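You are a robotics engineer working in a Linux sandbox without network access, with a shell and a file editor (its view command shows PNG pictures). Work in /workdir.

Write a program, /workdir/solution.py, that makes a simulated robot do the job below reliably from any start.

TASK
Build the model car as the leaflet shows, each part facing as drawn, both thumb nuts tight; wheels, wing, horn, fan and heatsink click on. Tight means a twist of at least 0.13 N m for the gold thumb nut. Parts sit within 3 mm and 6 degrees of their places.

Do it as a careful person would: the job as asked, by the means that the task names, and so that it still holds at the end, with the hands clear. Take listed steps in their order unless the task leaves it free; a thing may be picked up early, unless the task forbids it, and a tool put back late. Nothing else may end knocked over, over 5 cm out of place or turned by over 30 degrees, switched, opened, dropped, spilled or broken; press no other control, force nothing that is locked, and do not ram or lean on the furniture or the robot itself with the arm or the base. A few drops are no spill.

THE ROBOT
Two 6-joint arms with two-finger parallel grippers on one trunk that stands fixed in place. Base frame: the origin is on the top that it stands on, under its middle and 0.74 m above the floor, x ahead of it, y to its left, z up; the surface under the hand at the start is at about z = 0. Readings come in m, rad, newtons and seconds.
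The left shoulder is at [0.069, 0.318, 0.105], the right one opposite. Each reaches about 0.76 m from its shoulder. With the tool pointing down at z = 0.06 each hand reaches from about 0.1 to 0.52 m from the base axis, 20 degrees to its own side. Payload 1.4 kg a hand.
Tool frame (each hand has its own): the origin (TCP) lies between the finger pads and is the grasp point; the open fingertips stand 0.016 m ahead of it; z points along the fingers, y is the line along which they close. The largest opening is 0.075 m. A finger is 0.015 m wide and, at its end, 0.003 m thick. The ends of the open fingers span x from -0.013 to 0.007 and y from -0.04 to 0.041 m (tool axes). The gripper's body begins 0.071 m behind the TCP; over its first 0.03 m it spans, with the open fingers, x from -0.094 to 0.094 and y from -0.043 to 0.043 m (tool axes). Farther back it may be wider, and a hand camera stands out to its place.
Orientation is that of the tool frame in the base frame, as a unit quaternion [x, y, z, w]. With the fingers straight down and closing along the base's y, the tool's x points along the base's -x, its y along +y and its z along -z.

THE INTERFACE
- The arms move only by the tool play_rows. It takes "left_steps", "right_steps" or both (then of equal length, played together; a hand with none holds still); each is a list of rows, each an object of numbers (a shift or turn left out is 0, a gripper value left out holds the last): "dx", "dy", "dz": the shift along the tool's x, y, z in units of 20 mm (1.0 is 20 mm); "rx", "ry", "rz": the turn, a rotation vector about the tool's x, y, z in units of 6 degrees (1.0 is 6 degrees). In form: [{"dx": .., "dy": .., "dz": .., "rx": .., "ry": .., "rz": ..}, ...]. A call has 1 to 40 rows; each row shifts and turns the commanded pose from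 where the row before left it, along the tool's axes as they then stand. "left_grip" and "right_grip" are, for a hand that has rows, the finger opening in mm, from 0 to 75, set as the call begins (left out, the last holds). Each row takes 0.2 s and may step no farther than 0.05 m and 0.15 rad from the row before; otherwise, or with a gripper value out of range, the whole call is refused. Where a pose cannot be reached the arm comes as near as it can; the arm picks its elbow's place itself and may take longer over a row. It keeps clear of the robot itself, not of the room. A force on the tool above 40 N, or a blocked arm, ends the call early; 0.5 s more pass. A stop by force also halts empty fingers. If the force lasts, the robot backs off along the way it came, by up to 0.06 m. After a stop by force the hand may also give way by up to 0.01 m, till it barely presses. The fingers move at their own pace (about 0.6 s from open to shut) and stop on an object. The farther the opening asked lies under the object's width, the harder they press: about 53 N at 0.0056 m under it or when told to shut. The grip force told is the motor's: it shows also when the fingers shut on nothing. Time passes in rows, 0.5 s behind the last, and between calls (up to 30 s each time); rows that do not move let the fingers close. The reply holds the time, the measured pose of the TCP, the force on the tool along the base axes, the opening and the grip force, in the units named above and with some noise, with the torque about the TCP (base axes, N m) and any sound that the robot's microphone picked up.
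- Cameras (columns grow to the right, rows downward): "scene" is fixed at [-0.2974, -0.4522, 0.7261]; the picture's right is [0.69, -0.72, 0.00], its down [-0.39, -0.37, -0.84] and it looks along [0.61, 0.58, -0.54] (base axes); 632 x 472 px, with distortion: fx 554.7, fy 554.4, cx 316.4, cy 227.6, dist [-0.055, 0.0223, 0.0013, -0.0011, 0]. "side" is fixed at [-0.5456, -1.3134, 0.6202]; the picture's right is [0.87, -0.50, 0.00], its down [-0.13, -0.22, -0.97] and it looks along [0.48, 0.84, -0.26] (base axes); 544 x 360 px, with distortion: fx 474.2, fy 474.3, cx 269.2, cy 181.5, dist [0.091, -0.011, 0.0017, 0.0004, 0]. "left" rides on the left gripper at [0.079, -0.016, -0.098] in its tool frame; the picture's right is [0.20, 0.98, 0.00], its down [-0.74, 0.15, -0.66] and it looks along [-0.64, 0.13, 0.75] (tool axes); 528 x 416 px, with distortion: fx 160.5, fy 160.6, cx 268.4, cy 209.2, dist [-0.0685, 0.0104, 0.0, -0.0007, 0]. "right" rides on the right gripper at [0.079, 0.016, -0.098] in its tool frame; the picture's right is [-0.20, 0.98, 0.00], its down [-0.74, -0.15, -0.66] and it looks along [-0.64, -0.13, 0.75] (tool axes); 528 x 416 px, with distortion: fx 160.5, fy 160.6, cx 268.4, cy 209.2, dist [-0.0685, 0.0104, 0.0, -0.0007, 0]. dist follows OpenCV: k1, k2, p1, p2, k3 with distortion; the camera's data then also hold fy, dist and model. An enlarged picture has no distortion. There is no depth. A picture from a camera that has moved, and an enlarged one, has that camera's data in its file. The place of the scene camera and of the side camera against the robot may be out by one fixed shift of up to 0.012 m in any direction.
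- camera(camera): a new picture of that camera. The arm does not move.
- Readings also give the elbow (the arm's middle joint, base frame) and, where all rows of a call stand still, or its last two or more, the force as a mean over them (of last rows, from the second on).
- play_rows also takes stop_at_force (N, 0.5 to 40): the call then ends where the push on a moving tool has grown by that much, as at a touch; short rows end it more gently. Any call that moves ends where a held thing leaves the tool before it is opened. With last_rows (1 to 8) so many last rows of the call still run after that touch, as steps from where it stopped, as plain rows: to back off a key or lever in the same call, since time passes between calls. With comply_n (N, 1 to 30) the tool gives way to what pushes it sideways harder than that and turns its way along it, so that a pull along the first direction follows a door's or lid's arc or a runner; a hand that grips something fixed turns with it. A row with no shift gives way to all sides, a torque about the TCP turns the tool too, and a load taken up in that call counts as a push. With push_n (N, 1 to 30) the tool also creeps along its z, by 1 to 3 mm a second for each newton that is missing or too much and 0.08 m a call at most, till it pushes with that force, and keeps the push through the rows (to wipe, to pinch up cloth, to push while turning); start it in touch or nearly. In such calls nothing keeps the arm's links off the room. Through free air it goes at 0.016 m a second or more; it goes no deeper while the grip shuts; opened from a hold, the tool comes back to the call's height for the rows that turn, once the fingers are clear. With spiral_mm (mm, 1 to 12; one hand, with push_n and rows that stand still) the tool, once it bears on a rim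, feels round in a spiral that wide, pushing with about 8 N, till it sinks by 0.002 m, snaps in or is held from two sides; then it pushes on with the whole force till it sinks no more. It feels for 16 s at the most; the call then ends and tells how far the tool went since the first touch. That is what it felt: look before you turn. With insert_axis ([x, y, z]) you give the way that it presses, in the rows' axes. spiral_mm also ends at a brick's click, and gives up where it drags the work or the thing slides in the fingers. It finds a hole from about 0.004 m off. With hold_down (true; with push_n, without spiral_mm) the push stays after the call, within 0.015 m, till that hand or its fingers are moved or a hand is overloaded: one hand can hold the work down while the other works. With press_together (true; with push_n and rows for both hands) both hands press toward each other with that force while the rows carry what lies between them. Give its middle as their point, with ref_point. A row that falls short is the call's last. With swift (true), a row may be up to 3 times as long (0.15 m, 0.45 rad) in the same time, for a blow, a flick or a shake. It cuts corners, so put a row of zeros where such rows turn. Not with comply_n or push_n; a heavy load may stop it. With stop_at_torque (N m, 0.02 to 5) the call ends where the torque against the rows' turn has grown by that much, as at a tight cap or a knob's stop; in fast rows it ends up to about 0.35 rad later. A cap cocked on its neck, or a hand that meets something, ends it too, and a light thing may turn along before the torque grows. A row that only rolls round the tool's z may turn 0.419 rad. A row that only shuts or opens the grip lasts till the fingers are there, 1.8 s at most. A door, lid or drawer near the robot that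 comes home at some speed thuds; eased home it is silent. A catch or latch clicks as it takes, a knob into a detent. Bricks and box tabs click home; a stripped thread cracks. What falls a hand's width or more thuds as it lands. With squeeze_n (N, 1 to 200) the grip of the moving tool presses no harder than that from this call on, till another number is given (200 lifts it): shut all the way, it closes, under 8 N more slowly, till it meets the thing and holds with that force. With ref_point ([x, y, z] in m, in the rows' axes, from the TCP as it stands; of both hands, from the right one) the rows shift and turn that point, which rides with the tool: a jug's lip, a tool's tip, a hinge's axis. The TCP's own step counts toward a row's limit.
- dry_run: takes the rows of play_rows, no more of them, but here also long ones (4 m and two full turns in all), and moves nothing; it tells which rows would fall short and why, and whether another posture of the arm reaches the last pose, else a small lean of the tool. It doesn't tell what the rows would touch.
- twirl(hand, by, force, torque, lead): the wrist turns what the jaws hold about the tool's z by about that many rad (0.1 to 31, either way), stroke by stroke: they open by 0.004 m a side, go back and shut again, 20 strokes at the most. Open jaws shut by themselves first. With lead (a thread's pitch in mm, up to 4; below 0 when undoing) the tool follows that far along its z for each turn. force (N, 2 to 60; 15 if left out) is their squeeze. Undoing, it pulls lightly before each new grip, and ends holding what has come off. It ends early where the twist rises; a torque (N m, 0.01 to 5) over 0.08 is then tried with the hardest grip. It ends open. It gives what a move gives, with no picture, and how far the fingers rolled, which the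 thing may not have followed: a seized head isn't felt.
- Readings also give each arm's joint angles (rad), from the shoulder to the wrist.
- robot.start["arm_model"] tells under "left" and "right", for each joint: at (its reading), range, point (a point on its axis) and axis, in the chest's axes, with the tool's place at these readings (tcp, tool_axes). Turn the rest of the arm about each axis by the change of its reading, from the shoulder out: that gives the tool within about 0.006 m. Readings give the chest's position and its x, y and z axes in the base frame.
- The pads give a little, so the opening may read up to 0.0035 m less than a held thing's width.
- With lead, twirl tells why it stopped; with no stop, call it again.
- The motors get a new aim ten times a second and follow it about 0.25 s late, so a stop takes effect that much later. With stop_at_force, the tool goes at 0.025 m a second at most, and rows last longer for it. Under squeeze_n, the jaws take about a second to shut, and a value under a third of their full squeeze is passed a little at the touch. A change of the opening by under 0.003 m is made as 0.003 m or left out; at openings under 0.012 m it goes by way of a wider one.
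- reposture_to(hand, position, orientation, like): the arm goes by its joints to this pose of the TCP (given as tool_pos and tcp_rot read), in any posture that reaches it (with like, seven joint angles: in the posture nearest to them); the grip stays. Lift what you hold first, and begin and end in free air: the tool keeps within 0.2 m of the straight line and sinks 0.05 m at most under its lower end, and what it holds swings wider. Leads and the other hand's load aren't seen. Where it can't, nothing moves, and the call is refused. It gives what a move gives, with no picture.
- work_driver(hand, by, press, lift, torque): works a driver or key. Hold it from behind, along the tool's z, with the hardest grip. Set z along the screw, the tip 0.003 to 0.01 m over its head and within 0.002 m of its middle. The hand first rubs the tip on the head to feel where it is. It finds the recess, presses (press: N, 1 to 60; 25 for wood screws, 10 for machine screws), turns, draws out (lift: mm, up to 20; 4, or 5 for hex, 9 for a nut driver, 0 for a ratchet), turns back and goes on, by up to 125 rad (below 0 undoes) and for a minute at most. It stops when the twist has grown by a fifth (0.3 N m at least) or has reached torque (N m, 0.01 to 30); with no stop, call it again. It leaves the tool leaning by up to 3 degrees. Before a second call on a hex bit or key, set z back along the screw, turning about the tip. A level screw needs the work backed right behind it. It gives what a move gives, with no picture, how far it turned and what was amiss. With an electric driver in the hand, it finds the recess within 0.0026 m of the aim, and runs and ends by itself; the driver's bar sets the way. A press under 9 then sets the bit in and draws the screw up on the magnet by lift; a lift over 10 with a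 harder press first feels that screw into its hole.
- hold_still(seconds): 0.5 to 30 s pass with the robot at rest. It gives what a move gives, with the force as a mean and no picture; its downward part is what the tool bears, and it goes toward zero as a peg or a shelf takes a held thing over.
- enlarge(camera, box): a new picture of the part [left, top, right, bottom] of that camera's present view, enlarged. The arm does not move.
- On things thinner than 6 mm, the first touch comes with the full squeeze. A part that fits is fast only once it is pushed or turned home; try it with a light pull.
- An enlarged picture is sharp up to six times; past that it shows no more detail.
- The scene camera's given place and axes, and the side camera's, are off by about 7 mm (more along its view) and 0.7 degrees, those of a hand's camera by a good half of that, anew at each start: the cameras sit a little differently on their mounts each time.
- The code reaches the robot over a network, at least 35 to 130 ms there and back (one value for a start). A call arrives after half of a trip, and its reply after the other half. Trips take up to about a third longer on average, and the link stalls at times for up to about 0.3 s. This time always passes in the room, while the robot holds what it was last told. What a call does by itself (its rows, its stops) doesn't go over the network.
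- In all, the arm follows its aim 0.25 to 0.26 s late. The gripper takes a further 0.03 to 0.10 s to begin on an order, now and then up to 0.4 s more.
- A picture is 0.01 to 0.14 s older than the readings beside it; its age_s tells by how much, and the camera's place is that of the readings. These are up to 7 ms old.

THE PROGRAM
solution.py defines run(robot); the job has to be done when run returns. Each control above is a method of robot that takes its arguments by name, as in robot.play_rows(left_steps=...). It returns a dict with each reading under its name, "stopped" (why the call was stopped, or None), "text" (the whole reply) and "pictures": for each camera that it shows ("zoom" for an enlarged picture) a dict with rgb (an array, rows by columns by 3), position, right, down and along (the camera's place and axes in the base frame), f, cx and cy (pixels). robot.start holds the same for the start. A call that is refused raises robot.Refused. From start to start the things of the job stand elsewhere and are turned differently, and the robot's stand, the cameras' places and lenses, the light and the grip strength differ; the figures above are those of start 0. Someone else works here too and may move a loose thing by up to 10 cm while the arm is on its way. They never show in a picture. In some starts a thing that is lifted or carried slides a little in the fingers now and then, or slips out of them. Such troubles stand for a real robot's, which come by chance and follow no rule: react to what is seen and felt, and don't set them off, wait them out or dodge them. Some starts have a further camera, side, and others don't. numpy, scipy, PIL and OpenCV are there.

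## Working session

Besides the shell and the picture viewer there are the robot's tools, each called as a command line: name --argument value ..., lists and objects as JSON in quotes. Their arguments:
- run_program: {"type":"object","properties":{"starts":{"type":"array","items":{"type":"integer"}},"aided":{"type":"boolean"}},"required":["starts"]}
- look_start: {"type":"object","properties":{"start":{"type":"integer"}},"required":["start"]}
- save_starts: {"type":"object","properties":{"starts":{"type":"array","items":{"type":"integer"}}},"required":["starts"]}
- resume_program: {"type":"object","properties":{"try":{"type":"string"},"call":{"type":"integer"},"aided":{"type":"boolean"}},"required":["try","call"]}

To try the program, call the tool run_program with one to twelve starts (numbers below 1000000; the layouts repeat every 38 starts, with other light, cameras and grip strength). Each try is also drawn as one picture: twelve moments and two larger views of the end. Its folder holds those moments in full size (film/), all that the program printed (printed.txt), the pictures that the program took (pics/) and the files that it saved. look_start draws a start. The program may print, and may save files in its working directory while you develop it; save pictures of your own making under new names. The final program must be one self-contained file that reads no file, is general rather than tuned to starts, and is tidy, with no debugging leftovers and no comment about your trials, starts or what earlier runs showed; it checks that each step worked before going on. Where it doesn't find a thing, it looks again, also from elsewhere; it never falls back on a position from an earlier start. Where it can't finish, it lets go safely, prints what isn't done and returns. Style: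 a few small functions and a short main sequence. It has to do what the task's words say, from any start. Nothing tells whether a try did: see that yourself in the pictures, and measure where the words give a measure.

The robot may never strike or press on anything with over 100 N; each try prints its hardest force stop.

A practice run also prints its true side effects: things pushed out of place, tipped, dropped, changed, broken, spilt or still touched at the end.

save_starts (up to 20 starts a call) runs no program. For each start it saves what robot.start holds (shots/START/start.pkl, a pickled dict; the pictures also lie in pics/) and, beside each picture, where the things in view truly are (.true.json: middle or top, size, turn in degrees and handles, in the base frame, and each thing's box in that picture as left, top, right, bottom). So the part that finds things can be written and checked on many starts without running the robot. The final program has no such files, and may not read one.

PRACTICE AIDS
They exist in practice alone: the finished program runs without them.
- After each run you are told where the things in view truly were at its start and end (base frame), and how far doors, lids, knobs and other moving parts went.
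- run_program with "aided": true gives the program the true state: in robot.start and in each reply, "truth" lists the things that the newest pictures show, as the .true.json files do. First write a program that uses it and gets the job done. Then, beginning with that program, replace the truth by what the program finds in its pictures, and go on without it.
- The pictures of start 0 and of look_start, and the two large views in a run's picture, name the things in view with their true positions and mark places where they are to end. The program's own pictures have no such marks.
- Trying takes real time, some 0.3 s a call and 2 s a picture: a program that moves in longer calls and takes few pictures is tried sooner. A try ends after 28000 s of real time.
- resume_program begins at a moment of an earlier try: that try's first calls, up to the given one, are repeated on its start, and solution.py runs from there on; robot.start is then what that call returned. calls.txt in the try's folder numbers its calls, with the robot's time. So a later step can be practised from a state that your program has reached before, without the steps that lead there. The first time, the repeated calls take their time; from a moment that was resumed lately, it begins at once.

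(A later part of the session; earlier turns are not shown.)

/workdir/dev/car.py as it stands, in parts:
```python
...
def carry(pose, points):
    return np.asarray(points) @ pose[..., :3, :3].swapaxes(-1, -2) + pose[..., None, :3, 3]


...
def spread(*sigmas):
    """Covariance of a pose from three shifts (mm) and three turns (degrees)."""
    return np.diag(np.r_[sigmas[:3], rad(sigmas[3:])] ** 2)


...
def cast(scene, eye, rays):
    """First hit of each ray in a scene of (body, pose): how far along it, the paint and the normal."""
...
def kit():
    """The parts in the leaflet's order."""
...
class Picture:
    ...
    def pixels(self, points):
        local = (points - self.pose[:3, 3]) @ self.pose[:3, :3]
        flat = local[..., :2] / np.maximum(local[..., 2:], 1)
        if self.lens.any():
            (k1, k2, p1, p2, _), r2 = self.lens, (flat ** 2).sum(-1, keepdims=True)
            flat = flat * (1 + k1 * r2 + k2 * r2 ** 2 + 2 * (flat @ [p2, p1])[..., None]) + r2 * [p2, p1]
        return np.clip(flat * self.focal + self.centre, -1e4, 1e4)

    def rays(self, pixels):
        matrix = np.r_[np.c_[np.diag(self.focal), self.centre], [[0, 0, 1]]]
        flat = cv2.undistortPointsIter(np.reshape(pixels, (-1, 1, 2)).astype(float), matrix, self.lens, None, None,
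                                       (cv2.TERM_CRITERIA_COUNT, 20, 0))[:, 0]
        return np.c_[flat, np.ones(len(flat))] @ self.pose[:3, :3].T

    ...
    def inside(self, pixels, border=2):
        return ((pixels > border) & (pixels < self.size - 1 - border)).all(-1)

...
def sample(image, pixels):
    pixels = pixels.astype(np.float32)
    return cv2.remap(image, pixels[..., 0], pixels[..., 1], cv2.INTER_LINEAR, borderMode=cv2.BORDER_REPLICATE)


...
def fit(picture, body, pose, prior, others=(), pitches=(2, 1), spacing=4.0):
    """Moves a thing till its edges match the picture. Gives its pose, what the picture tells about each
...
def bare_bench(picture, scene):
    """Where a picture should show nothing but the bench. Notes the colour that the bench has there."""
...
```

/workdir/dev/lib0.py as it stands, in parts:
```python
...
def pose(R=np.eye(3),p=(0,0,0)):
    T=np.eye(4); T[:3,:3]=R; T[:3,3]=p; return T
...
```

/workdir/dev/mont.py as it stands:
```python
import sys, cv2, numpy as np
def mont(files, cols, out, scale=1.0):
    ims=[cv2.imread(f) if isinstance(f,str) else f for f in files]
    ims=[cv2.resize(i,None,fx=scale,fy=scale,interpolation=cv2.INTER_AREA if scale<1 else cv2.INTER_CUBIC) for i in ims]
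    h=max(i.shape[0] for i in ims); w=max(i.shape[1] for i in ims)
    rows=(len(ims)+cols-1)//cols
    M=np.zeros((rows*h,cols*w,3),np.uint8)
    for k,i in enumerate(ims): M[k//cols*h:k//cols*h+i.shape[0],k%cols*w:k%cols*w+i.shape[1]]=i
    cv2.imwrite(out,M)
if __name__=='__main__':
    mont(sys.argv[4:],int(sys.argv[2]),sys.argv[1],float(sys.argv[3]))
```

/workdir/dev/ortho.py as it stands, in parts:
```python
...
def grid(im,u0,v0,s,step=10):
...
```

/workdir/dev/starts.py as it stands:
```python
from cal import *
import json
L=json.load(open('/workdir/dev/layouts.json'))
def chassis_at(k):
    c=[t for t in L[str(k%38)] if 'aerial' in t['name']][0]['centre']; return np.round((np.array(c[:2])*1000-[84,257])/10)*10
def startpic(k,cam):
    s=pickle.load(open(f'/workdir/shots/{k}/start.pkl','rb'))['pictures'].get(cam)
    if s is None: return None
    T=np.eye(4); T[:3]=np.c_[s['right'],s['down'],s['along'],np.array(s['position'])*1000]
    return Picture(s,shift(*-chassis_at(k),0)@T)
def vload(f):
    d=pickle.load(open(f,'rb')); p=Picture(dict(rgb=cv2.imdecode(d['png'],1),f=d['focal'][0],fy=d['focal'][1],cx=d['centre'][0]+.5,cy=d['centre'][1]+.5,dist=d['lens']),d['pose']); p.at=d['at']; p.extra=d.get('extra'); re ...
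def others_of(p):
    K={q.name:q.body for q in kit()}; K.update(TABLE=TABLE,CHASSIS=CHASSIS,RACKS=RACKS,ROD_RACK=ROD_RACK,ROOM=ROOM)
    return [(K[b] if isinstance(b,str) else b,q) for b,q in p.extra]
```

run_program --starts '[41,44,49,58,59]'

```text
start 41: the program ran to its end; ended at 423 s after 363 calls; force stops 0; side effects: none; picture: runs/040_start41/film.png
truly, at the start (base frame, m): car motor middle [0.164, -0.159, 0.022], turned 29.0 degrees; steering servo middle [0.299, -0.022, 0.017], turned 84.0 degrees; yellow receiver middle [0.443, 0.379, 0.009], turned 71.0 degrees; green speed controller middle [0.081, 0.133, 0.012], turned 83.0 degrees; hardcase battery middle [0.23, -0.308, 0.012], turned -1.0 degrees; battery strap middle [0.245, -0.07, 0.012], turned -90.0 degrees; front bumper middle [0.332, 0.314, 0.008], turned 12.0 degrees; body post middle [0.475, 0.29, 0.04], turned -90.0 degrees; body post middle [0.475, 0.24, 0.04], turned -90.0 degrees; aerial tube middle [0.474, 0.187, 0.061], turned -90.0 degrees; motor heatsink middle [0.466, -0.259, 0.009], turned -58.0 degrees; steering horn middle [0.548, 0.321, 0.006], turned 118.0 degrees; cooling fan middle [0.521, 0.373, 0.006], turned 112.0 degrees; gold thumb nut middle [0.274, 0.122, 0.007], turned 160.0 degrees; gold thumb nut middle [0.323, 0.124, 0.007], turned -104.0 degrees; rear wing middle [0.232, -0.425, 0.011], turned -63.0 degrees
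truly, at the end (base frame, m): car motor middle [0.384, -0.196, 0.055], turned -90.0 degrees; steering servo middle [0.421, -0.002, 0.05], turned -90.0 degrees; yellow receiver middle [0.421, -0.056, 0.042], turned -90.0 degrees; green speed controller middle [0.421, -0.112, 0.045], turned -90.0 degrees; hardcase battery middle [0.362, -0.077, 0.045], turned 90.0 degrees; battery strap middle [0.245, -0.07, 0.012], turned -90.0 degrees; front bumper middle [0.332, 0.314, 0.008], turned 12.0 degrees; body post middle [0.475, 0.29, 0.04], turned -90.0 degrees; body post middle [0.475, 0.24, 0.04], turned -90.0 degrees; aerial tube middle [0.474, 0.187, 0.061], turned -90.0 degrees; motor heatsink middle [0.466, -0.259, 0.009], turned -58.0 degrees; cooling fan middle [0.521, 0.373, 0.006], turned 112.0 degrees; gold thumb nut middle [0.274, 0.122, 0.007], turned 160.0 degrees; gold thumb nut middle [0.323, 0.124, 0.007], turned -104.0 degrees; rear wing middle [0.232, -0.425, 0.011], turned -63.0 degrees; car wheel middle [0.44, -0.361, 0.034], turned -90.0 degrees

start 44: the program ran to its end; ended at 381 s after 327 calls; force stops 0; side effects: none; picture: runs/040_start44/film.png
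truly, at the start (base frame, m): car motor middle [0.153, -0.189, 0.022], turned -46.0 degrees; steering servo middle [0.275, 0.366, 0.017], turned 27.0 degrees; yellow receiver middle [0.259, 0.449, 0.009], turned -137.0 degrees; green speed controller middle [0.224, 0.562, 0.012], turned 137.0 degrees; hardcase battery middle [0.117, 0.114, 0.012], turned 148.0 degrees; battery strap middle [0.245, 0.13, 0.012], turned -90.0 degrees; front bumper middle [0.368, 0.427, 0.008], turned -163.0 degrees; body post middle [0.475, 0.49, 0.04], turned -90.0 degrees; body post middle [0.475, 0.44, 0.04], turned -90.0 degrees; aerial tube middle [0.474, 0.387, 0.061], turned -90.0 degrees; motor heatsink middle [0.491, -0.321, 0.009], turned -113.0 degrees; steering horn middle [0.236, 0.257, 0.006], turned -95.0 degrees; gold thumb nut middle [0.322, 0.559, 0.007], turned 40.0 degrees; gold thumb nut middle [0.611, 0.402, 0.007], turned 10.0 degrees; rear wing middle [0.294, -0.056, 0.011], turned 180.0 degrees; car wheel middle [0.44, -0.161, 0.034], turned -90.0 degrees
truly, at the end (base frame, m): car motor middle [0.384, 0.004, 0.055], turned -90.0 degrees; steering servo middle [0.42, 0.199, 0.05], turned -90.0 degrees; yellow receiver middle [0.421, 0.144, 0.042], turned 90.0 degrees; green speed controller middle [0.421, 0.088, 0.045], turned 90.0 degrees; hardcase battery middle [0.361, 0.123, 0.045], turned 90.0 degrees; battery strap middle [0.245, 0.13, 0.012], turned -90.0 degrees; front bumper middle [0.368, 0.427, 0.008], turned -163.0 degrees; body post middle [0.475, 0.49, 0.04], turned -90.0 degrees; body post middle [0.475, 0.44, 0.04], turned -90.0 degrees; aerial tube middle [0.474, 0.387, 0.061], turned -90.0 degrees; motor heatsink middle [0.491,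 -0.321, 0.009], turned -113.0 degrees; steering horn middle [0.236, 0.257, 0.006], turned -95.0 degrees; cooling fan middle [0.382, 0.326, 0.006], turned 42.0 degrees; gold thumb nut middle [0.322, 0.559, 0.007], turned 40.0 degrees; gold thumb nut middle [0.611, 0.402, 0.007], turned 10.0 degrees; rear wing middle [0.294, -0.056, 0.011], turned 180.0 degrees

start 49: the program ran to its end; ended at 697 s after 574 calls; force stops 0; side effects: none; picture: runs/040_start49/film.png
truly, at the start (base frame, m): car motor middle [0.308, -0.015, 0.022], turned -70.0 degrees; steering servo middle [0.181, 0.365, 0.017], turned 88.0 degrees; yellow receiver middle [0.105, 0.472, 0.009], turned 164.0 degrees; green speed controller middle [0.328, 0.5, 0.012], turned 98.0 degrees; hardcase battery middle [0.142, 0.13, 0.012], turned 77.0 degrees; battery strap middle [0.245, 0.23, 0.012], turned -90.0 degrees; front bumper middle [0.398, 0.483, 0.008], turned 10.0 degrees; body post middle [0.475, 0.59, 0.04], turned -90.0 degrees; body post middle [0.475, 0.54, 0.04], turned -90.0 degrees; aerial tube middle [0.474, 0.487, 0.061], turned -90.0 degrees; motor heatsink middle [0.153, -0.036, 0.009], turned 82.0 degrees; steering horn middle [0.204, 0.599, 0.006], turned -154.0 degrees; cooling fan middle [0.557, 0.568, 0.006], turned -76.0 degrees; gold thumb nut middle [0.281, 0.564, 0.007], turned -101.0 degrees; gold thumb nut middle [0.306, 0.291, 0.007], turned -117.0 degrees; rear wing middle [0.204, -0.168, 0.011], turned 138.0 degrees
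truly, at the end (base frame, m): car motor middle [0.385, 0.104, 0.055], turned -90.0 degrees; steering servo middle [0.42, 0.298, 0.05], turned -90.0 degrees; yellow receiver middle [0.421, 0.244, 0.042], turned 90.0 degrees; green speed controller middle [0.421, 0.188, 0.045], turned -90.0 degrees; hardcase battery middle [0.362, 0.223, 0.045], turned 90.0 degrees; battery strap middle [0.245, 0.23, 0.012], turned -90.0 degrees; front bumper middle [0.398, 0.483, 0.008], turned 10.0 degrees; body post middle [0.475, 0.59, 0.04], turned -90.0 degrees; body post middle [0.475, 0.54, 0.04], turned -90.0 degrees; aerial tube middle [0.474, 0.487, 0.061], turned -90.0 degrees; motor heatsink middle [0.393, 0.104, 0.08], turned 90.0 degrees; steering horn middle [0.412, 0.308, 0.067], turned -89.0 degrees; cooling fan middle [0.421, 0.188, 0.059], turned -180.0 degrees; gold thumb nut middle [0.281, 0.564, 0.007], turned -101.0 degrees; gold thumb nut middle [0.306, 0.291, 0.007], turned -117.0 degrees; rear wing middle [0.204, -0.168, 0.011], turned 138.0 degrees

start 58: the program ran to its end; ended at 865 s after 668 calls; force stops 0; side effects: none; picture: runs/040_start58/film.png
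truly, at the start (base frame, m): car motor middle [0.105, -0.077, 0.022], turned -141.0 degrees; steering servo middle [0.184, 0.256, 0.017], turned 60.0 degrees; yellow receiver middle [0.151, 0.418, 0.009], turned 26.0 degrees; green speed controller middle [0.059, 0.444, 0.012], turned 158.0 degrees; hardcase battery middle [0.189, 0.166, 0.012], turned -178.0 degrees; battery strap middle [0.245, 0.28, 0.012], turned -90.0 degrees; front bumper middle [0.267, 0.602, 0.008], turned 53.0 degrees; body post middle [0.475, 0.64, 0.04], turned -90.0 degrees; body post middle [0.475, 0.59, 0.04], turned -90.0 degrees; aerial tube middle [0.474, 0.537, 0.061], turned -90.0 degrees; motor heatsink middle [0.382, -0.132, 0.009], turned 31.0 degrees; steering horn middle [0.225, 0.396, 0.006], turned -127.0 degrees; cooling fan middle [0.389, 0.632, 0.006], turned 23.0 degrees; gold thumb nut middle [0.645, 0.563, 0.007], turned 2.0 degrees; gold thumb nut middle [0.496, 0.471, 0.007], turned -27.0 degrees; rear wing middle [0.266, -0.021, 0.011], turned 123.0 degrees
truly, at the end (base frame, m): car motor middle [0.384, 0.155, 0.055], turned -90.0 degrees; steering servo middle [0.421, 0.348, 0.05], turned -90.0 degrees; yellow receiver middle [0.421, 0.294, 0.042], turned -90.0 degrees; green speed controller middle [0.421, 0.238, 0.045], turned -90.0 degrees; hardcase battery middle [0.362, 0.273, 0.045], turned 90.0 degrees; battery strap middle [0.245, 0.28, 0.012], turned -90.0 degrees; front bumper middle [0.267, 0.602, 0.008], turned 53.0 degrees; body post middle [0.475, 0.64, 0.04], turned -90.0 degrees; body post middle [0.475, 0.59, 0.04], turned -90.0 degrees; aerial tube middle [0.474, 0.537, 0.061], turned -90.0 degrees; steering horn middle [0.225, 0.396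, 0.006], turned -127.0 degrees; cooling fan middle [0.381, 0.629, 0.014], turned 101.0 degrees; gold thumb nut middle [0.496, 0.471, 0.007], turned -27.0 degrees; rear wing middle [0.266, -0.021, 0.011], turned 123.0 degrees; car wheel middle [0.44, -0.011, 0.034], turned -90.0 degrees; car wheel middle [0.52, -0.011, 0.034], turned -90.0 degrees

start 59: the program ran to its end; ended at 1190 s after 837 calls; force stops 0; side effects: none; picture: runs/040_start59/film.png
truly, at the start (base frame, m): car motor middle [0.22, -0.328, 0.022], turned -87.0 degrees; steering servo middle [0.273, 0.14, 0.017], turned -167.0 degrees; yellow receiver middle [0.352, 0.194, 0.009], turned 2.0 degrees; green speed controller middle [0.386, 0.386, 0.012], turned 50.0 degrees; hardcase battery middle [0.148, -0.088, 0.012], turned -175.0 degrees; battery strap middle [0.245, -0.07, 0.012], turned -90.0 degrees; front bumper middle [0.537, 0.259, 0.008], turned 3.0 degrees; body post middle [0.475, 0.29, 0.04], turned -90.0 degrees; body post middle [0.475, 0.24, 0.04], turned -90.0 degrees; aerial tube middle [0.474, 0.187, 0.061], turned -90.0 degrees; motor heatsink middle [0.168, -0.192, 0.009], turned 167.0 degrees; steering horn middle [0.101, 0.165, 0.006], turned 153.0 degrees; cooling fan middle [0.338, 0.135, 0.006], turned 37.0 degrees; gold thumb nut middle [0.194, 0.08, 0.007], turned 119.0 degrees; gold thumb nut middle [0.225, 0.331, 0.007], turned -154.0 degrees; rear wing middle [0.319, -0.403, 0.011], turned 7.0 degrees
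truly, at the end (base frame, m): car motor middle [0.384, -0.196, 0.055], turned -90.0 degrees; steering servo middle [0.42, -0.003, 0.05], turned -90.0 degrees; yellow receiver middle [0.42, -0.057, 0.042], turned 90.0 degrees; green speed controller middle [0.42, -0.113, 0.045], turned 90.0 degrees; hardcase battery middle [0.362, -0.078, 0.045], turned -90.0 degrees; battery strap middle [0.245, -0.07, 0.012], turned -90.0 degrees; front bumper middle [0.537, 0.259, 0.008], turned 3.0 degrees; body post middle [0.475, 0.29, 0.04], turned -90.0 degrees; body post middle [0.475, 0.24, 0.04], turned -90.0 degrees; aerial tube middle [0.474, 0.187, 0.061], turned -90.0 degrees; motor heatsink middle [0.391, -0.15, 0.045], turned 86.0 degrees; steering horn middle [0.412, 0.007, 0.067], turned -90.0 degrees; cooling fan middle [0.42, -0.113, 0.059], turned -2.0 degrees; gold thumb nut middle [0.194, 0.08, 0.007], turned 119.0 degrees; rear wing middle [0.319, -0.403, 0.011], turned 7.0 degrees; car wheel middle [0.44, -0.361, 0.034], turned -90.0 degrees
```

```bash
cd /workdir && dev/sm 040
```

```text
== 040_start41 fitted 5 [363 t423 c65] END 5 ['fan']
[249] the speed controller is not where it was
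[361] no grasp takes the fan to its seat
[361] GIVEUP fan
== 040_start44 fitted 5 [327 t380 c56] END 5 ['fan']
[163] the receiver has missed its seat
[325] no grasp takes the fan to its seat
[325] GIVEUP fan
== 040_start49 fitted 8 [574 t696 c116] END 8 ['bumper']
[415] the bumper is not where it was
[572] GIVEUP bumper
== 040_start58 fitted 5 [668 t596 c338] END 5 ['fan']
[342] NOTE left stopped in row 5 (left hand): the held thing left the tool; the commanded pose is now the meas
[342] the fan has slipped out of the fingers
[352] NOTE left None ["left hand out of reach, approached as far as the arm can: row 24 (row 24: the arm would
[524] the hands can't get at the fan
[668] GIVEUP fan
== 040_start59 fitted 7 [837 t1189 c115] END 7 ['heatsink']
[330] the fan is not where it was
[500] the heatsink has slipped out of the fingers
[670] the heatsink is nowhere to be seen
[835] GIVEUP heatsink
```

```bash
cd /workdir && for s in 41 44; do echo "= $s"; grep "CMP fan\|suspect.*fan" runs/040_start$s/log.txt | sed 's/  */ /g' | cut -c1-190 | head -5; grep -B3 -m1 "TROUBLE" runs/040_start$s/log.txt | sed 's/  */ /g' | cut -c1-170; done; echo = 49; grep "bumper" runs/040_start49/log.txt | sed 's/  */ /g' | cut -c1-190 | head -8; echo = 58;  grep -B12 -m1 "TROUBLE" runs/040_start58/log.txt | sed 's/  */ /g' | cut -c1-170; echo = 59; grep -B3 -m1 "TROUBLE" runs/040_start59/log.txt | sed 's/  */ /g' | cut -c1-170;  grep -B12 -m1 "TROUBLE the heats" runs/040_start59/log.txt | sed 's/  */ /g' | cut -c1-170
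```

```text
= 41
[56 t86 c12] suspect orange [-36.65 368.57 8. ] [('battery', 0.04), ('fan', 0.46)] [-65.31 352.9 -0.75 -0.08 0.01 71.88]
[137 t155 c33] CMP fan [-196.32 -90.1 -0.75] 40.12
[242 t277 c42] direct speed controller 3.7 ideal 3.1 [1.15 1.16]
[242 t277 c42] plan speed controller right total 3.7 seat way [ 0. 0. 40.] width 40 tilt 0.0 awk 1.63 0.55 1.52
[249 t288 c42] look speed controller [ 0. 0. -0.03] [ 0.55 -0.7 0.55 0.02 -0.01 -0.55] at [-310.05 200.99 0.55 0.02 -0.01 -7.95]
[249 t288 c42] TROUBLE the speed controller is not where it was
= 44
[59 t91 c12] suspect dark [-220.03 -300.13 8. ] [('servo', 0.0), ('motor', 0.35), ('fan', 0.0), ('bumper', 0.08)] [-223.2 -309.11 5.89 -0.21 0.2 43.26]
[60 t91 c12] suspect dark [-244.8 -373.88 8. ] [('servo', 0.0), ('fan', 0.0), ('bumper', 0.05)] [-233.91 -322.17 0.33 0.06 0.13 46.95]
[61 t91 c13] suspect dark [ -50.27 -104.17 8. ] [('servo', 0.0), ('fan', 0.06), ('bumper', 0.02)] [-50.93 -83.76 -0.32 0.08 0. 29.11]
[62 t91 c14] suspect dark [ -43.19 -156.82 8. ] [('servo', 0.0), ('fan', 0.0), ('bumper', 0.02)] [ -1.45 -163.28 -0.53 -0.13 -0.02 167.12]
[63 t91 c15] suspect dark [ -17.71 -255.75 8. ] [('servo', 0.0), ('fan', 0.12), ('bumper', 0.05)] [ 22.14 -270.97 -0.1 0.05 -0.03 7.11]
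[159 t198 c31] pushed [-0.09 0.33 2.18 0.64 0.09 0.57]
[163 t203 c31] sight left 0.45 tcp off [-0.46 0.65 0.63 0.01 0.03 -0.11]
[163 t203 c31] INSPECT receiver [0.57 0.56 0.54 0.38] 0.57 [ 2.03 -4.01 7.13 -2.18 1.21 0.91]
[163 t203 c31] TROUBLE the receiver has missed its seat
= 49
[59 t88 c13] suspect dark [-266.27 105.81 8. ] [('motor', 0.07), ('fan', 0.01), ('bumper', 0.04)] [-229.03 129.97 1.08 -0.03 -0.09 -35.25]
[60 t88 c14] suspect dark [-232.31 -249. 8. ] [('motor', 0.03), ('fan', 0.0), ('bumper', 0.01)] [-243.79 -259.83 -0.43 -0.03 0.13 -12.58]
[61 t88 c15] suspect dark [-222.41 -110.62 8. ] [('motor', 0.06), ('fan', 0.06), ('bumper', 0.02)] [-248.37 -127.16 -0.07 0.02 0.28 -14.57]
[62 t88 c16] suspect dark [-165.77 -357.54 8. ] [('motor', 0.08), ('fan', 0.0), ('bumper', 0.04)] [-159.31 -357.05 0.5 -0.01 0.11 62.32]
[63 t88 c17] suspect dark [ -59.36 -175.74 8. ] [('motor', 0.07), ('fan', 0.0), ('bumper', 0.05)] [ -31.57 -150.39 0.2 -0.03 -0.02 -152.83]
[64 t88 c18] suspect dark [ -49.71 -113.09 8. ] [('motor', 0.14), ('fan', 0.0), ('bumper', 0.05)] [ -26.22 -110.11 0.31 -0.04 -0.08 76.16]
[64 t88 c18] view right 309 0.2 1509 ['receiver', 'speed controller', 'motor', 'fan', 'horn', 'bumper', 'thumb nut', 'thumb nut', 'wing']
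[69 t103 c20] suspect dark [ 94.07 -237.49 8. ] [('motor', 0.05), ('fan', 0.02), ('bumper', 0.07)] [ 51.86 -278.48 -3.93 -0.17 -0.03 -103.67]
= 58
[322 t381 c51] in hand 0.63 [ 0.1 -0.01 -0.33 -0.03 0.19 -0.16]
[322 t381 c51] pushed [ 0.28 0.27 0.71 -0.26 -0.19 0.04]
[326 t385 c51] sight left 0.5 tcp off [-0.25 0.22 0.3 -0.03 0.05 -0.01]
[326 t385 c51] INSPECT battery [0.61 0.62 0.62 0.63] 0.63 [ 0.11 0.4 0.43 -0.07 0.12 0.01]
[327 t387 c51] FITTED battery
[327 t387 c52] direct fan 4.76 ideal 3.46 [2.34 inf]
[327 t387 c52] plan fan left total 4.76 seat way [ 0. 0. 40.] width 28 tilt 12.0 awk 1.7 0.91 2.15
[332 t392 c52] look fan [0.69 0.69 0.66] [-0.08 -1.69 0.2 0.04 -0.21 -0.5 ] at [ 0.17 349.95 0.2 0.08 -0.2 22.54]
[334 t395 c52] look fan [0.69 0.69 0.65] [-0.03 0.92 0.65 0.02 -0.16 0.29] at [ -0.22 350.78 0.84 0.13 -0.35 22.83]
[339 t400 c52] gripped 26.9 of 28 opening 52 near [ 0. 0. 11.43] [0.22 0.38 0.45]
[341 t402 c52] in hand 0.73 [ 1. 0.03 0.52 -0.14 0.12 0.17]
[342 t404 c52] NOTE left stopped in row 5 (left hand): the held thing left the tool; the commanded pose is now the measured one ['heard: thud', 'stopped in row 5 (left ha
[342 t404 c52] TROUBLE the fan has slipped out of the fingers
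= 59
[325 t376 c53] direct fan 5.91 ideal 3.48 [ inf 2.65]
[325 t376 c53] plan fan right total 5.91 seat way [ 0. 0. 40.] width 28 tilt 24.0 awk 1.91 1.21 2.79
[330 t384 c53] look fan [ 0. 0. -0.03] [-4.55 0.05 3.24 -0.01 -0.05 -2.07] at [-460.87 -427.82 3.24 -0.01 -0.05 0.27]
[330 t384 c53] TROUBLE the fan is not where it was
[476 t542 c74] sight right 0.59 tcp off [-0.21 0.23 -0.17 0.03 -0.03 -0.03]
[476 t542 c74] in hand 0.87 [-0.12 0.03 0.25 -0.07 -0.33 0.05]
[482 t547 c74] aligned [ 0.01 -0.24 9.21 -0.1 -0.02 0.13]
[485 t550 c74] entering [ 0.02 -0.63 4.86 -0.23 0.11 0.09]
[487 t552 c74] bore 5 moved [-0.25 -0.08 -0.97] 0.18 F [-1.6, -0.8, 3.9]
[489 t552 c74] sight right 0.58 tcp off [-0.16 0.19 0.12 0.03 -0.01 0. ]
[489 t552 c74] in hand 0.88 [-0.08 0.06 0.08 0.07 -0.3 -0.07]
[489 t552 c74] pushed [ 0.54 0.05 2.71 0.34 -0.37 0.05]
[490 t554 c74] bore 7 moved [-0.14 1.12 -1.5 ] 0.39 F [-1.2, -0.3, 6.1]
[491 t555 c74] bore 13 moved [-0.03 2.03 -2.67] 0.66 F [-1.0, -0.9, 11.7]
[492 t556 c74] bore 18 moved [-0.3 1.43 -6.23] 0.73 F [0.2, -0.2, 13.3]
[493 t557 c74] bore 23 moved [ -0.36 -3.04 -16.2 ] 1.53 F [-1.4, -1.6, 15.1]
[500 t563 c74] TROUBLE the heatsink has slipped out of the fingers
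```

```bash
cd /workdir && for s in 49 59; do echo "= $s"; grep "bore [0-9][0-9]\|heard\|FITTED [fh]\|regrip" runs/040_start$s/log.txt | sed 's/  */ /g; s/ t[0-9]* c[0-9]*\]/]/' | cut -c1-100 | head -24; done; grep -h -B1 -A1 "heard: snap" runs/0[23][0-5]*/log.txt | grep pressed | sed 's/  */ /g; s/ t[0-9]* c[0-9]*\]/]/' | cut -c1-100; python3 dev/mont.py /tmp/a.png 3 0.8 $(ls runs/040_start41/v*orange_fan*.jpg | head -1) $(ls runs/040_start41/v*look_speed*.jpg | head -1) $(ls runs/040_start44/v*seated_rec*.jpg | head -1) $(ls runs/040_start49/v*look_bumper*.jpg | head -1) $(ls runs/040_start59/v*_fan_0.[3-9]*.jpg | head -1) $(ls runs/040_start44/v*_fan_0.[3-9]*.jpg | head -1)
```

```text
= 49
[315] bore 13 moved [-0.62 2.15 -3.27] 0.77 F [1.1, 1.3, 12.3]
[316] NOTE left None ['heard: snap'] F [-1.6, 0.3, 15.6]
[316] bore 18 moved [-0.85 2.64 -5.62] 0.97 F [-1.6, 0.3, 15.6]
[321] FITTED fan
[371] NOTE left None ['heard: snap'] F [2.8, -0.9, 13.6]
[371] bore 13 moved [ 1.2 0.41 -3.86] 0.14 F [2.8, -0.9, 13.6]
[376] FITTED horn
[404] bore 13 moved [ 1.05 -0.13 -2.98] 0.27 F [0.4, -1.4, 11.6]
[405] NOTE left None ['heard: snap'] F [1.1, -1.0, 17.2]
[405] bore 18 moved [ 1.21 -0.6 -6.09] 0.14 F [1.1, -1.0, 17.2]
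[410] FITTED heatsink
= 59
[385] bore 13 moved [-1.09 1.65 -3.59] 0.86 F [4.3, -4.0, 14.6]
[386] bore 18 moved [-3.29 2.56 -5.76] 0.98 F [-3.6, 2.0, 15.6]
[387] NOTE left None ['heard: snap'] F [-3.4, 3.2, 19.7]
[387] bore 23 moved [-4.69 4.17 -9.62] 1.35 F [-3.4, 3.2, 19.7]
[393] FITTED fan
[453] NOTE left None ['heard: snap'] F [-1.3, 1.8, 12.5]
[453] bore 13 moved [-0.05 0.8 -3.87] 0.23 F [-1.3, 1.8, 12.5]
[458] FITTED horn
[491] bore 13 moved [-0.03 2.03 -2.67] 0.66 F [-1.0, -0.9, 11.7]
[492] bore 18 moved [-0.3 1.43 -6.23] 0.73 F [0.2, -0.2, 13.3]
[493] bore 23 moved [ -0.36 -3.04 -16.2 ] 1.53 F [-1.4, -1.6, 15.1]
[275] pressed 25 {} moved [-0.23 0.47 -1.5 ] F [-5.1, 0.9, 20.8]
[354] pressed 17 {} moved [-0.38 0.01 -0.9 ] F [6.0, -0.7, 12.9]
[355] pressed 22 {} moved [-0.23 -0.01 -1.92] F [2.5, 0.1, 17.5]
[274] pressed 17 {} moved [ 0.12 0.3 -1.32] F [-1.7, 0.8, 14.0]
[275] pressed 22 {} moved [-0.97 0.12 -1.95] F [-2.9, 0.2, 18.9]
[337] pressed 17 {} moved [ 0. 0.1 -1.14] F [4.2, -0.9, 15.2]
[338] pressed 22 {} moved [-0.11 0.02 -1.62] F [3.5, 0.1, 16.6]
[404] pressed 17 {} moved [ 1.25 -1.08 -1.64] F [-0.4, 1.8, 11.2]
[405] pressed 22 {} moved [-0.77 -0.66 -1.77] F [-1.9, -0.3, 12.6]
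[652] pressed 26 {} moved [-0.19 -0.71 -1.59] F [-4.3, 1.5, 17.2]
[653] pressed 30 {} moved [-0.5 0.25 -1.11] F [-7.0, -0.8, 21.0]
```

View /tmp/a.png

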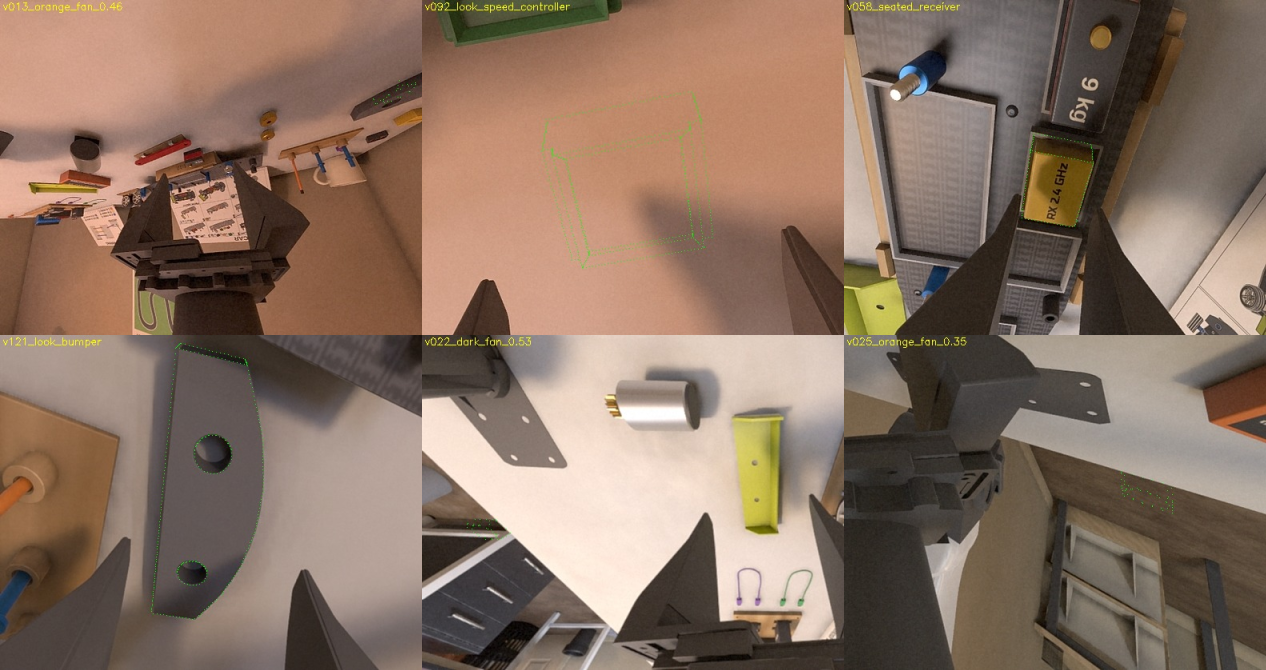

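```bash
cd /workdir/dev && cat > /tmp/x.py <<'E'
import sys; sys.path.insert(0,'/workdir/dev')
from starts import *
import glob, car, collections
from car import *
K={p.name:p for p in kit()}; S=collections.defaultdict(list)
for f in sorted(glob.glob('/workdir/runs/0[234]*/v*_look_*.pkl')):
    name=f.split('look_')[1][:-4].replace('_',' '); p=vload(f)
    if not p.extra or name not in K: continue
    try: ot=others_of(p)
    except Exception: continue
    part=K[name]; bare=bare_bench(p,ot+[(part.body,p.at)])
    if fit(p,part.body,p.at,spread(.3,.3,.3,.3,.3,.3),ot,(1,))[2]<0.45: continue
    corners=p.pixels(carry(p.at,part.body.corners)); grid=np.stack(np.meshgrid(*np.linspace(corners.min(0),corners.max(0),40).T),-1).reshape(-1,2)
    reach,paints,n=cast([(part.body,p.at)],p.pose[:3,3],p.rays(grid)); shown=p.inside(grid)&(reach<cast(ot,p.pose[:3,3],p.rays(grid))[0])
    hsv=cv2.cvtColor((sample(p.rgb,grid[None])/p.white).astype(np.float32),cv2.COLOR_RGB2HSV)[0]
    for pa in set(paints[shown]):
        m=shown&(paints==pa)
        if m.sum()>20: S[name,pa].append(np.r_[np.median((hsv[m,0]+40)%360-40),np.median(hsv[m,1:],0)])
    hsv=cv2.cvtColor((p.rgb[bare][None]/p.white).astype(np.float32),cv2.COLOR_RGB2HSV)[0] if bare.sum()>500 else None
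    if hsv is not None: S['bench','2%'].append([0,np.percentile(hsv[:,1],98),np.percentile(hsv[:,2],3)])
for k,v in sorted(S.items()):
    v=np.array(v); print(k[0][:8],k[1],len(v),'hue',np.percentile(v[:,0],[3,50,97]).round(),'sat',np.percentile(v[:,1],[3,50,97]).round(2),'val',np.percentile(v[:,2],[3,50,97]).round(2))
E
python3 /tmp/x.py | sed 's/  */ /g'; cat mock.py; python3 mont.py /tmp/a.png 3 0.8 $(ls ../runs/040_start58/v*look_fan*.jpg | head -2) $(ls ../runs/040_start58/v*_fan_0*.jpg | tail -4)
```

```text
aerial black 4 hue [17. 19. 22.] sat [0.14 0.15 0.16] val [0.12 0.13 0.14]
aerial orange 4 hue [23. 23. 23.] sat [0.79 0.8 0.8 ] val [0.93 0.98 1. ]
battery black 14 hue [118. 217. 222.] sat [0.12 0.15 0.18] val [0.11 0.25 0.28]
battery orange 14 hue [16. 18. 19.] sat [0.54 0.68 0.71] val [0.47 0.84 0.9 ]
bench 2% 195 hue [0. 0. 0.] sat [0.13 0.25 0.64] val [0.15 0.42 0.63]
body pos blue 18 hue [215. 215. 217.] sat [0.73 0.75 0.8 ] val [0.5 0.6 0.63]
bumper any 17 hue [213. 227. 232.] sat [0.15 0.19 0.23] val [0.15 0.21 0.24]
bumper foam 17 hue [223. 242. 247.] sat [0.06 0.07 0.17] val [0.46 0.49 0.5 ]
fan any 14 hue [15. 16. 18.] sat [0.48 0.6 0.69] val [0.15 0.2 0.23]
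fan black 14 hue [ 21. 33. 187.] sat [0.06 0.09 0.18] val [0.15 0.21 0.23]
heatsink blue 12 hue [214. 217. 221.] sat [0.79 0.82 0.87] val [0.33 0.49 0.67]
horn any 20 hue [266. 270. 281.] sat [0.58 0.66 0.83] val [0.27 0.37 0.46]
horn purple 20 hue [265. 269. 284.] sat [0.59 0.63 0.66] val [0.44 0.53 0.69]
motor black 8 hue [30. 38. 65.] sat [0.05 0.08 0.21] val [0.1 0.17 0.32]
motor gold 13 hue [33. 34. 37.] sat [0.63 0.76 0.83] val [0.56 0.64 0.75]
motor steel 13 hue [ 26. 37. 188.] sat [0.05 0.1 0.16] val [0.51 0.56 0.71]
receiver yellow 20 hue [42. 45. 46.] sat [0.71 0.78 0.87] val [0.64 1.01 1.1 ]
servo black 21 hue [ 20. 170. 239.] sat [0.07 0.11 0.24] val [0.13 0.22 0.25]
servo gold 21 hue [33. 38. 39.] sat [0.69 0.81 0.85] val [0.25 0.4 0.49]
servo red 21 hue [-3. -1. 0.] sat [0.6 0.66 0.86] val [0.42 0.76 0.8 ]
speed co green 20 hue [111. 136. 143.] sat [0.47 0.58 0.63] val [0.25 0.5 0.65]
strap red 4 hue [-4. -2. -2.] sat [0.81 0.85 0.88] val [0.36 0.41 0.59]
thumb nu any 4 hue [35. 35. 35.] sat [0.85 0.87 0.89] val [0.37 0.37 0.37]
thumb nu gold 4 hue [38. 39. 39.] sat [0.73 0.74 0.75] val [0.54 0.55 0.56]
wheel black 10 hue [ 17. 35. 240.] sat [0.06 0.07 0.11] val [0.14 0.19 0.24]
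wheel white 8 hue [35. 39. 52.] sat [0.05 0.09 0.15] val [0.46 0.71 1.05]
wing lime 4 hue [65. 66. 66.] sat [0.77 0.78 0.79] val [0.79 0.81 0.83]
"""Ideal robot without contacts, for shaking out crashes."""
from starts import *
import car
class Mock:
    class Refused(Exception): pass
    def __init__(s,k,render=True):
        s.start=pickle.load(open(f'/workdir/shots/{k}/start.pkl','rb')); s.r=dict(s.start); s.world=shift(*-chassis_at(k),0)
        s.arms={n:Arm(s,n) for n in ('left','right')}; s.parts=truth(k); s.render=render
        for a in s.arms.values(): a.base=s.world@a.foot
    def play_rows(s,**o):
        for n,a in s.arms.items():
            if n+'_steps' in o:
                T=a.reading
                for r in o[n+'_steps']:
                    v=np.array([r[k] for k in ('dx','dy','dz','rx','ry','rz')])*np.repeat([20,rad(6)],3); assert norm(v[:3])<50 and norm(v[3:])<.15+(.27 if norm(v[:5])<1e-6 else 0),v
                    T=T@motion(v)
                a.reading=T; a.q=solve(T); a.width=o.get(n+'_grip',a.width); q=a.q*a.sign+[0,0,0,0,np.pi/2,0]
                s.r=dict(s.r); s.r[n+'_joint angles']=np.insert(q,2,0); s.r[n+'_tool_pos']=(a.foot@T)[:3,3]/1000; s.r[n+'_width']=a.width/1000; s.r['time_s']+=.8+.2*len(o[n+'_steps']); s.r['text']=''
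        return s.r
    def shot(s,n,d):
        a=s.arms[n]; p=Picture(d,a.tool@a.mount); h,w=d['rgb'].shape[:2]; uv=np.mgrid[:h:2,:w:2][::-1].reshape(2,-1).T+.5
        sc=[(TABLE,HERE),(CHASSIS,HERE),(RACKS,HERE),(Body(fingers(a.width,'black')),a.tool)]+[(q.body,q.pose) for q in s.parts if q.pose is not None]
        _,pa,no=cast(sc,p.pose[:3,3],p.rays(uv)); names,i=np.unique(pa,return_inverse=True)
        c=np.nan_to_num(np.array([PAINTS[x] for x in names],float),nan=110)[i]*(.7+.3*no[:,2:]+.1*no[:,:1])
        return dict(d,rgb=cv2.resize(c.reshape(h//2,w//2,3).astype(np.uint8),(w,h)))
    def camera(s,camera): return dict(pictures={camera:s.shot(camera,s.start['pictures'][camera]) if camera in s.arms else s.start['pictures'][camera]})
    def enlarge(s,camera,box):
        d=s.start['pictures'][camera]; z=528/(box[2]-box[0]); e=dict(rgb=d['rgb'],f=d['f']*z,cx=(d['cx']-box[0])*z,cy=(d['cy']-box[1])*z)
        return dict(pictures=dict(zoom=s.shot(camera,e)))
def truth(k):
    parts=kit(); c=chassis_at(k); T=list(L[str(k%38)])
    for p in parts:
        if p.slot is not None: p.pose=p.slot; continue
        t=[t for t in T if t['name'].endswith(p.name)]
        if t:
            t=t[0]; T.remove(t); m=p.body.middle; p.pose=shift(*(np.array(t['centre'][:2])*1000-c),0)@turn('z',rad(t.get('turn',t.get('yaw',0))+90))@shift(-m[0],-m[1])
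    return parts
```

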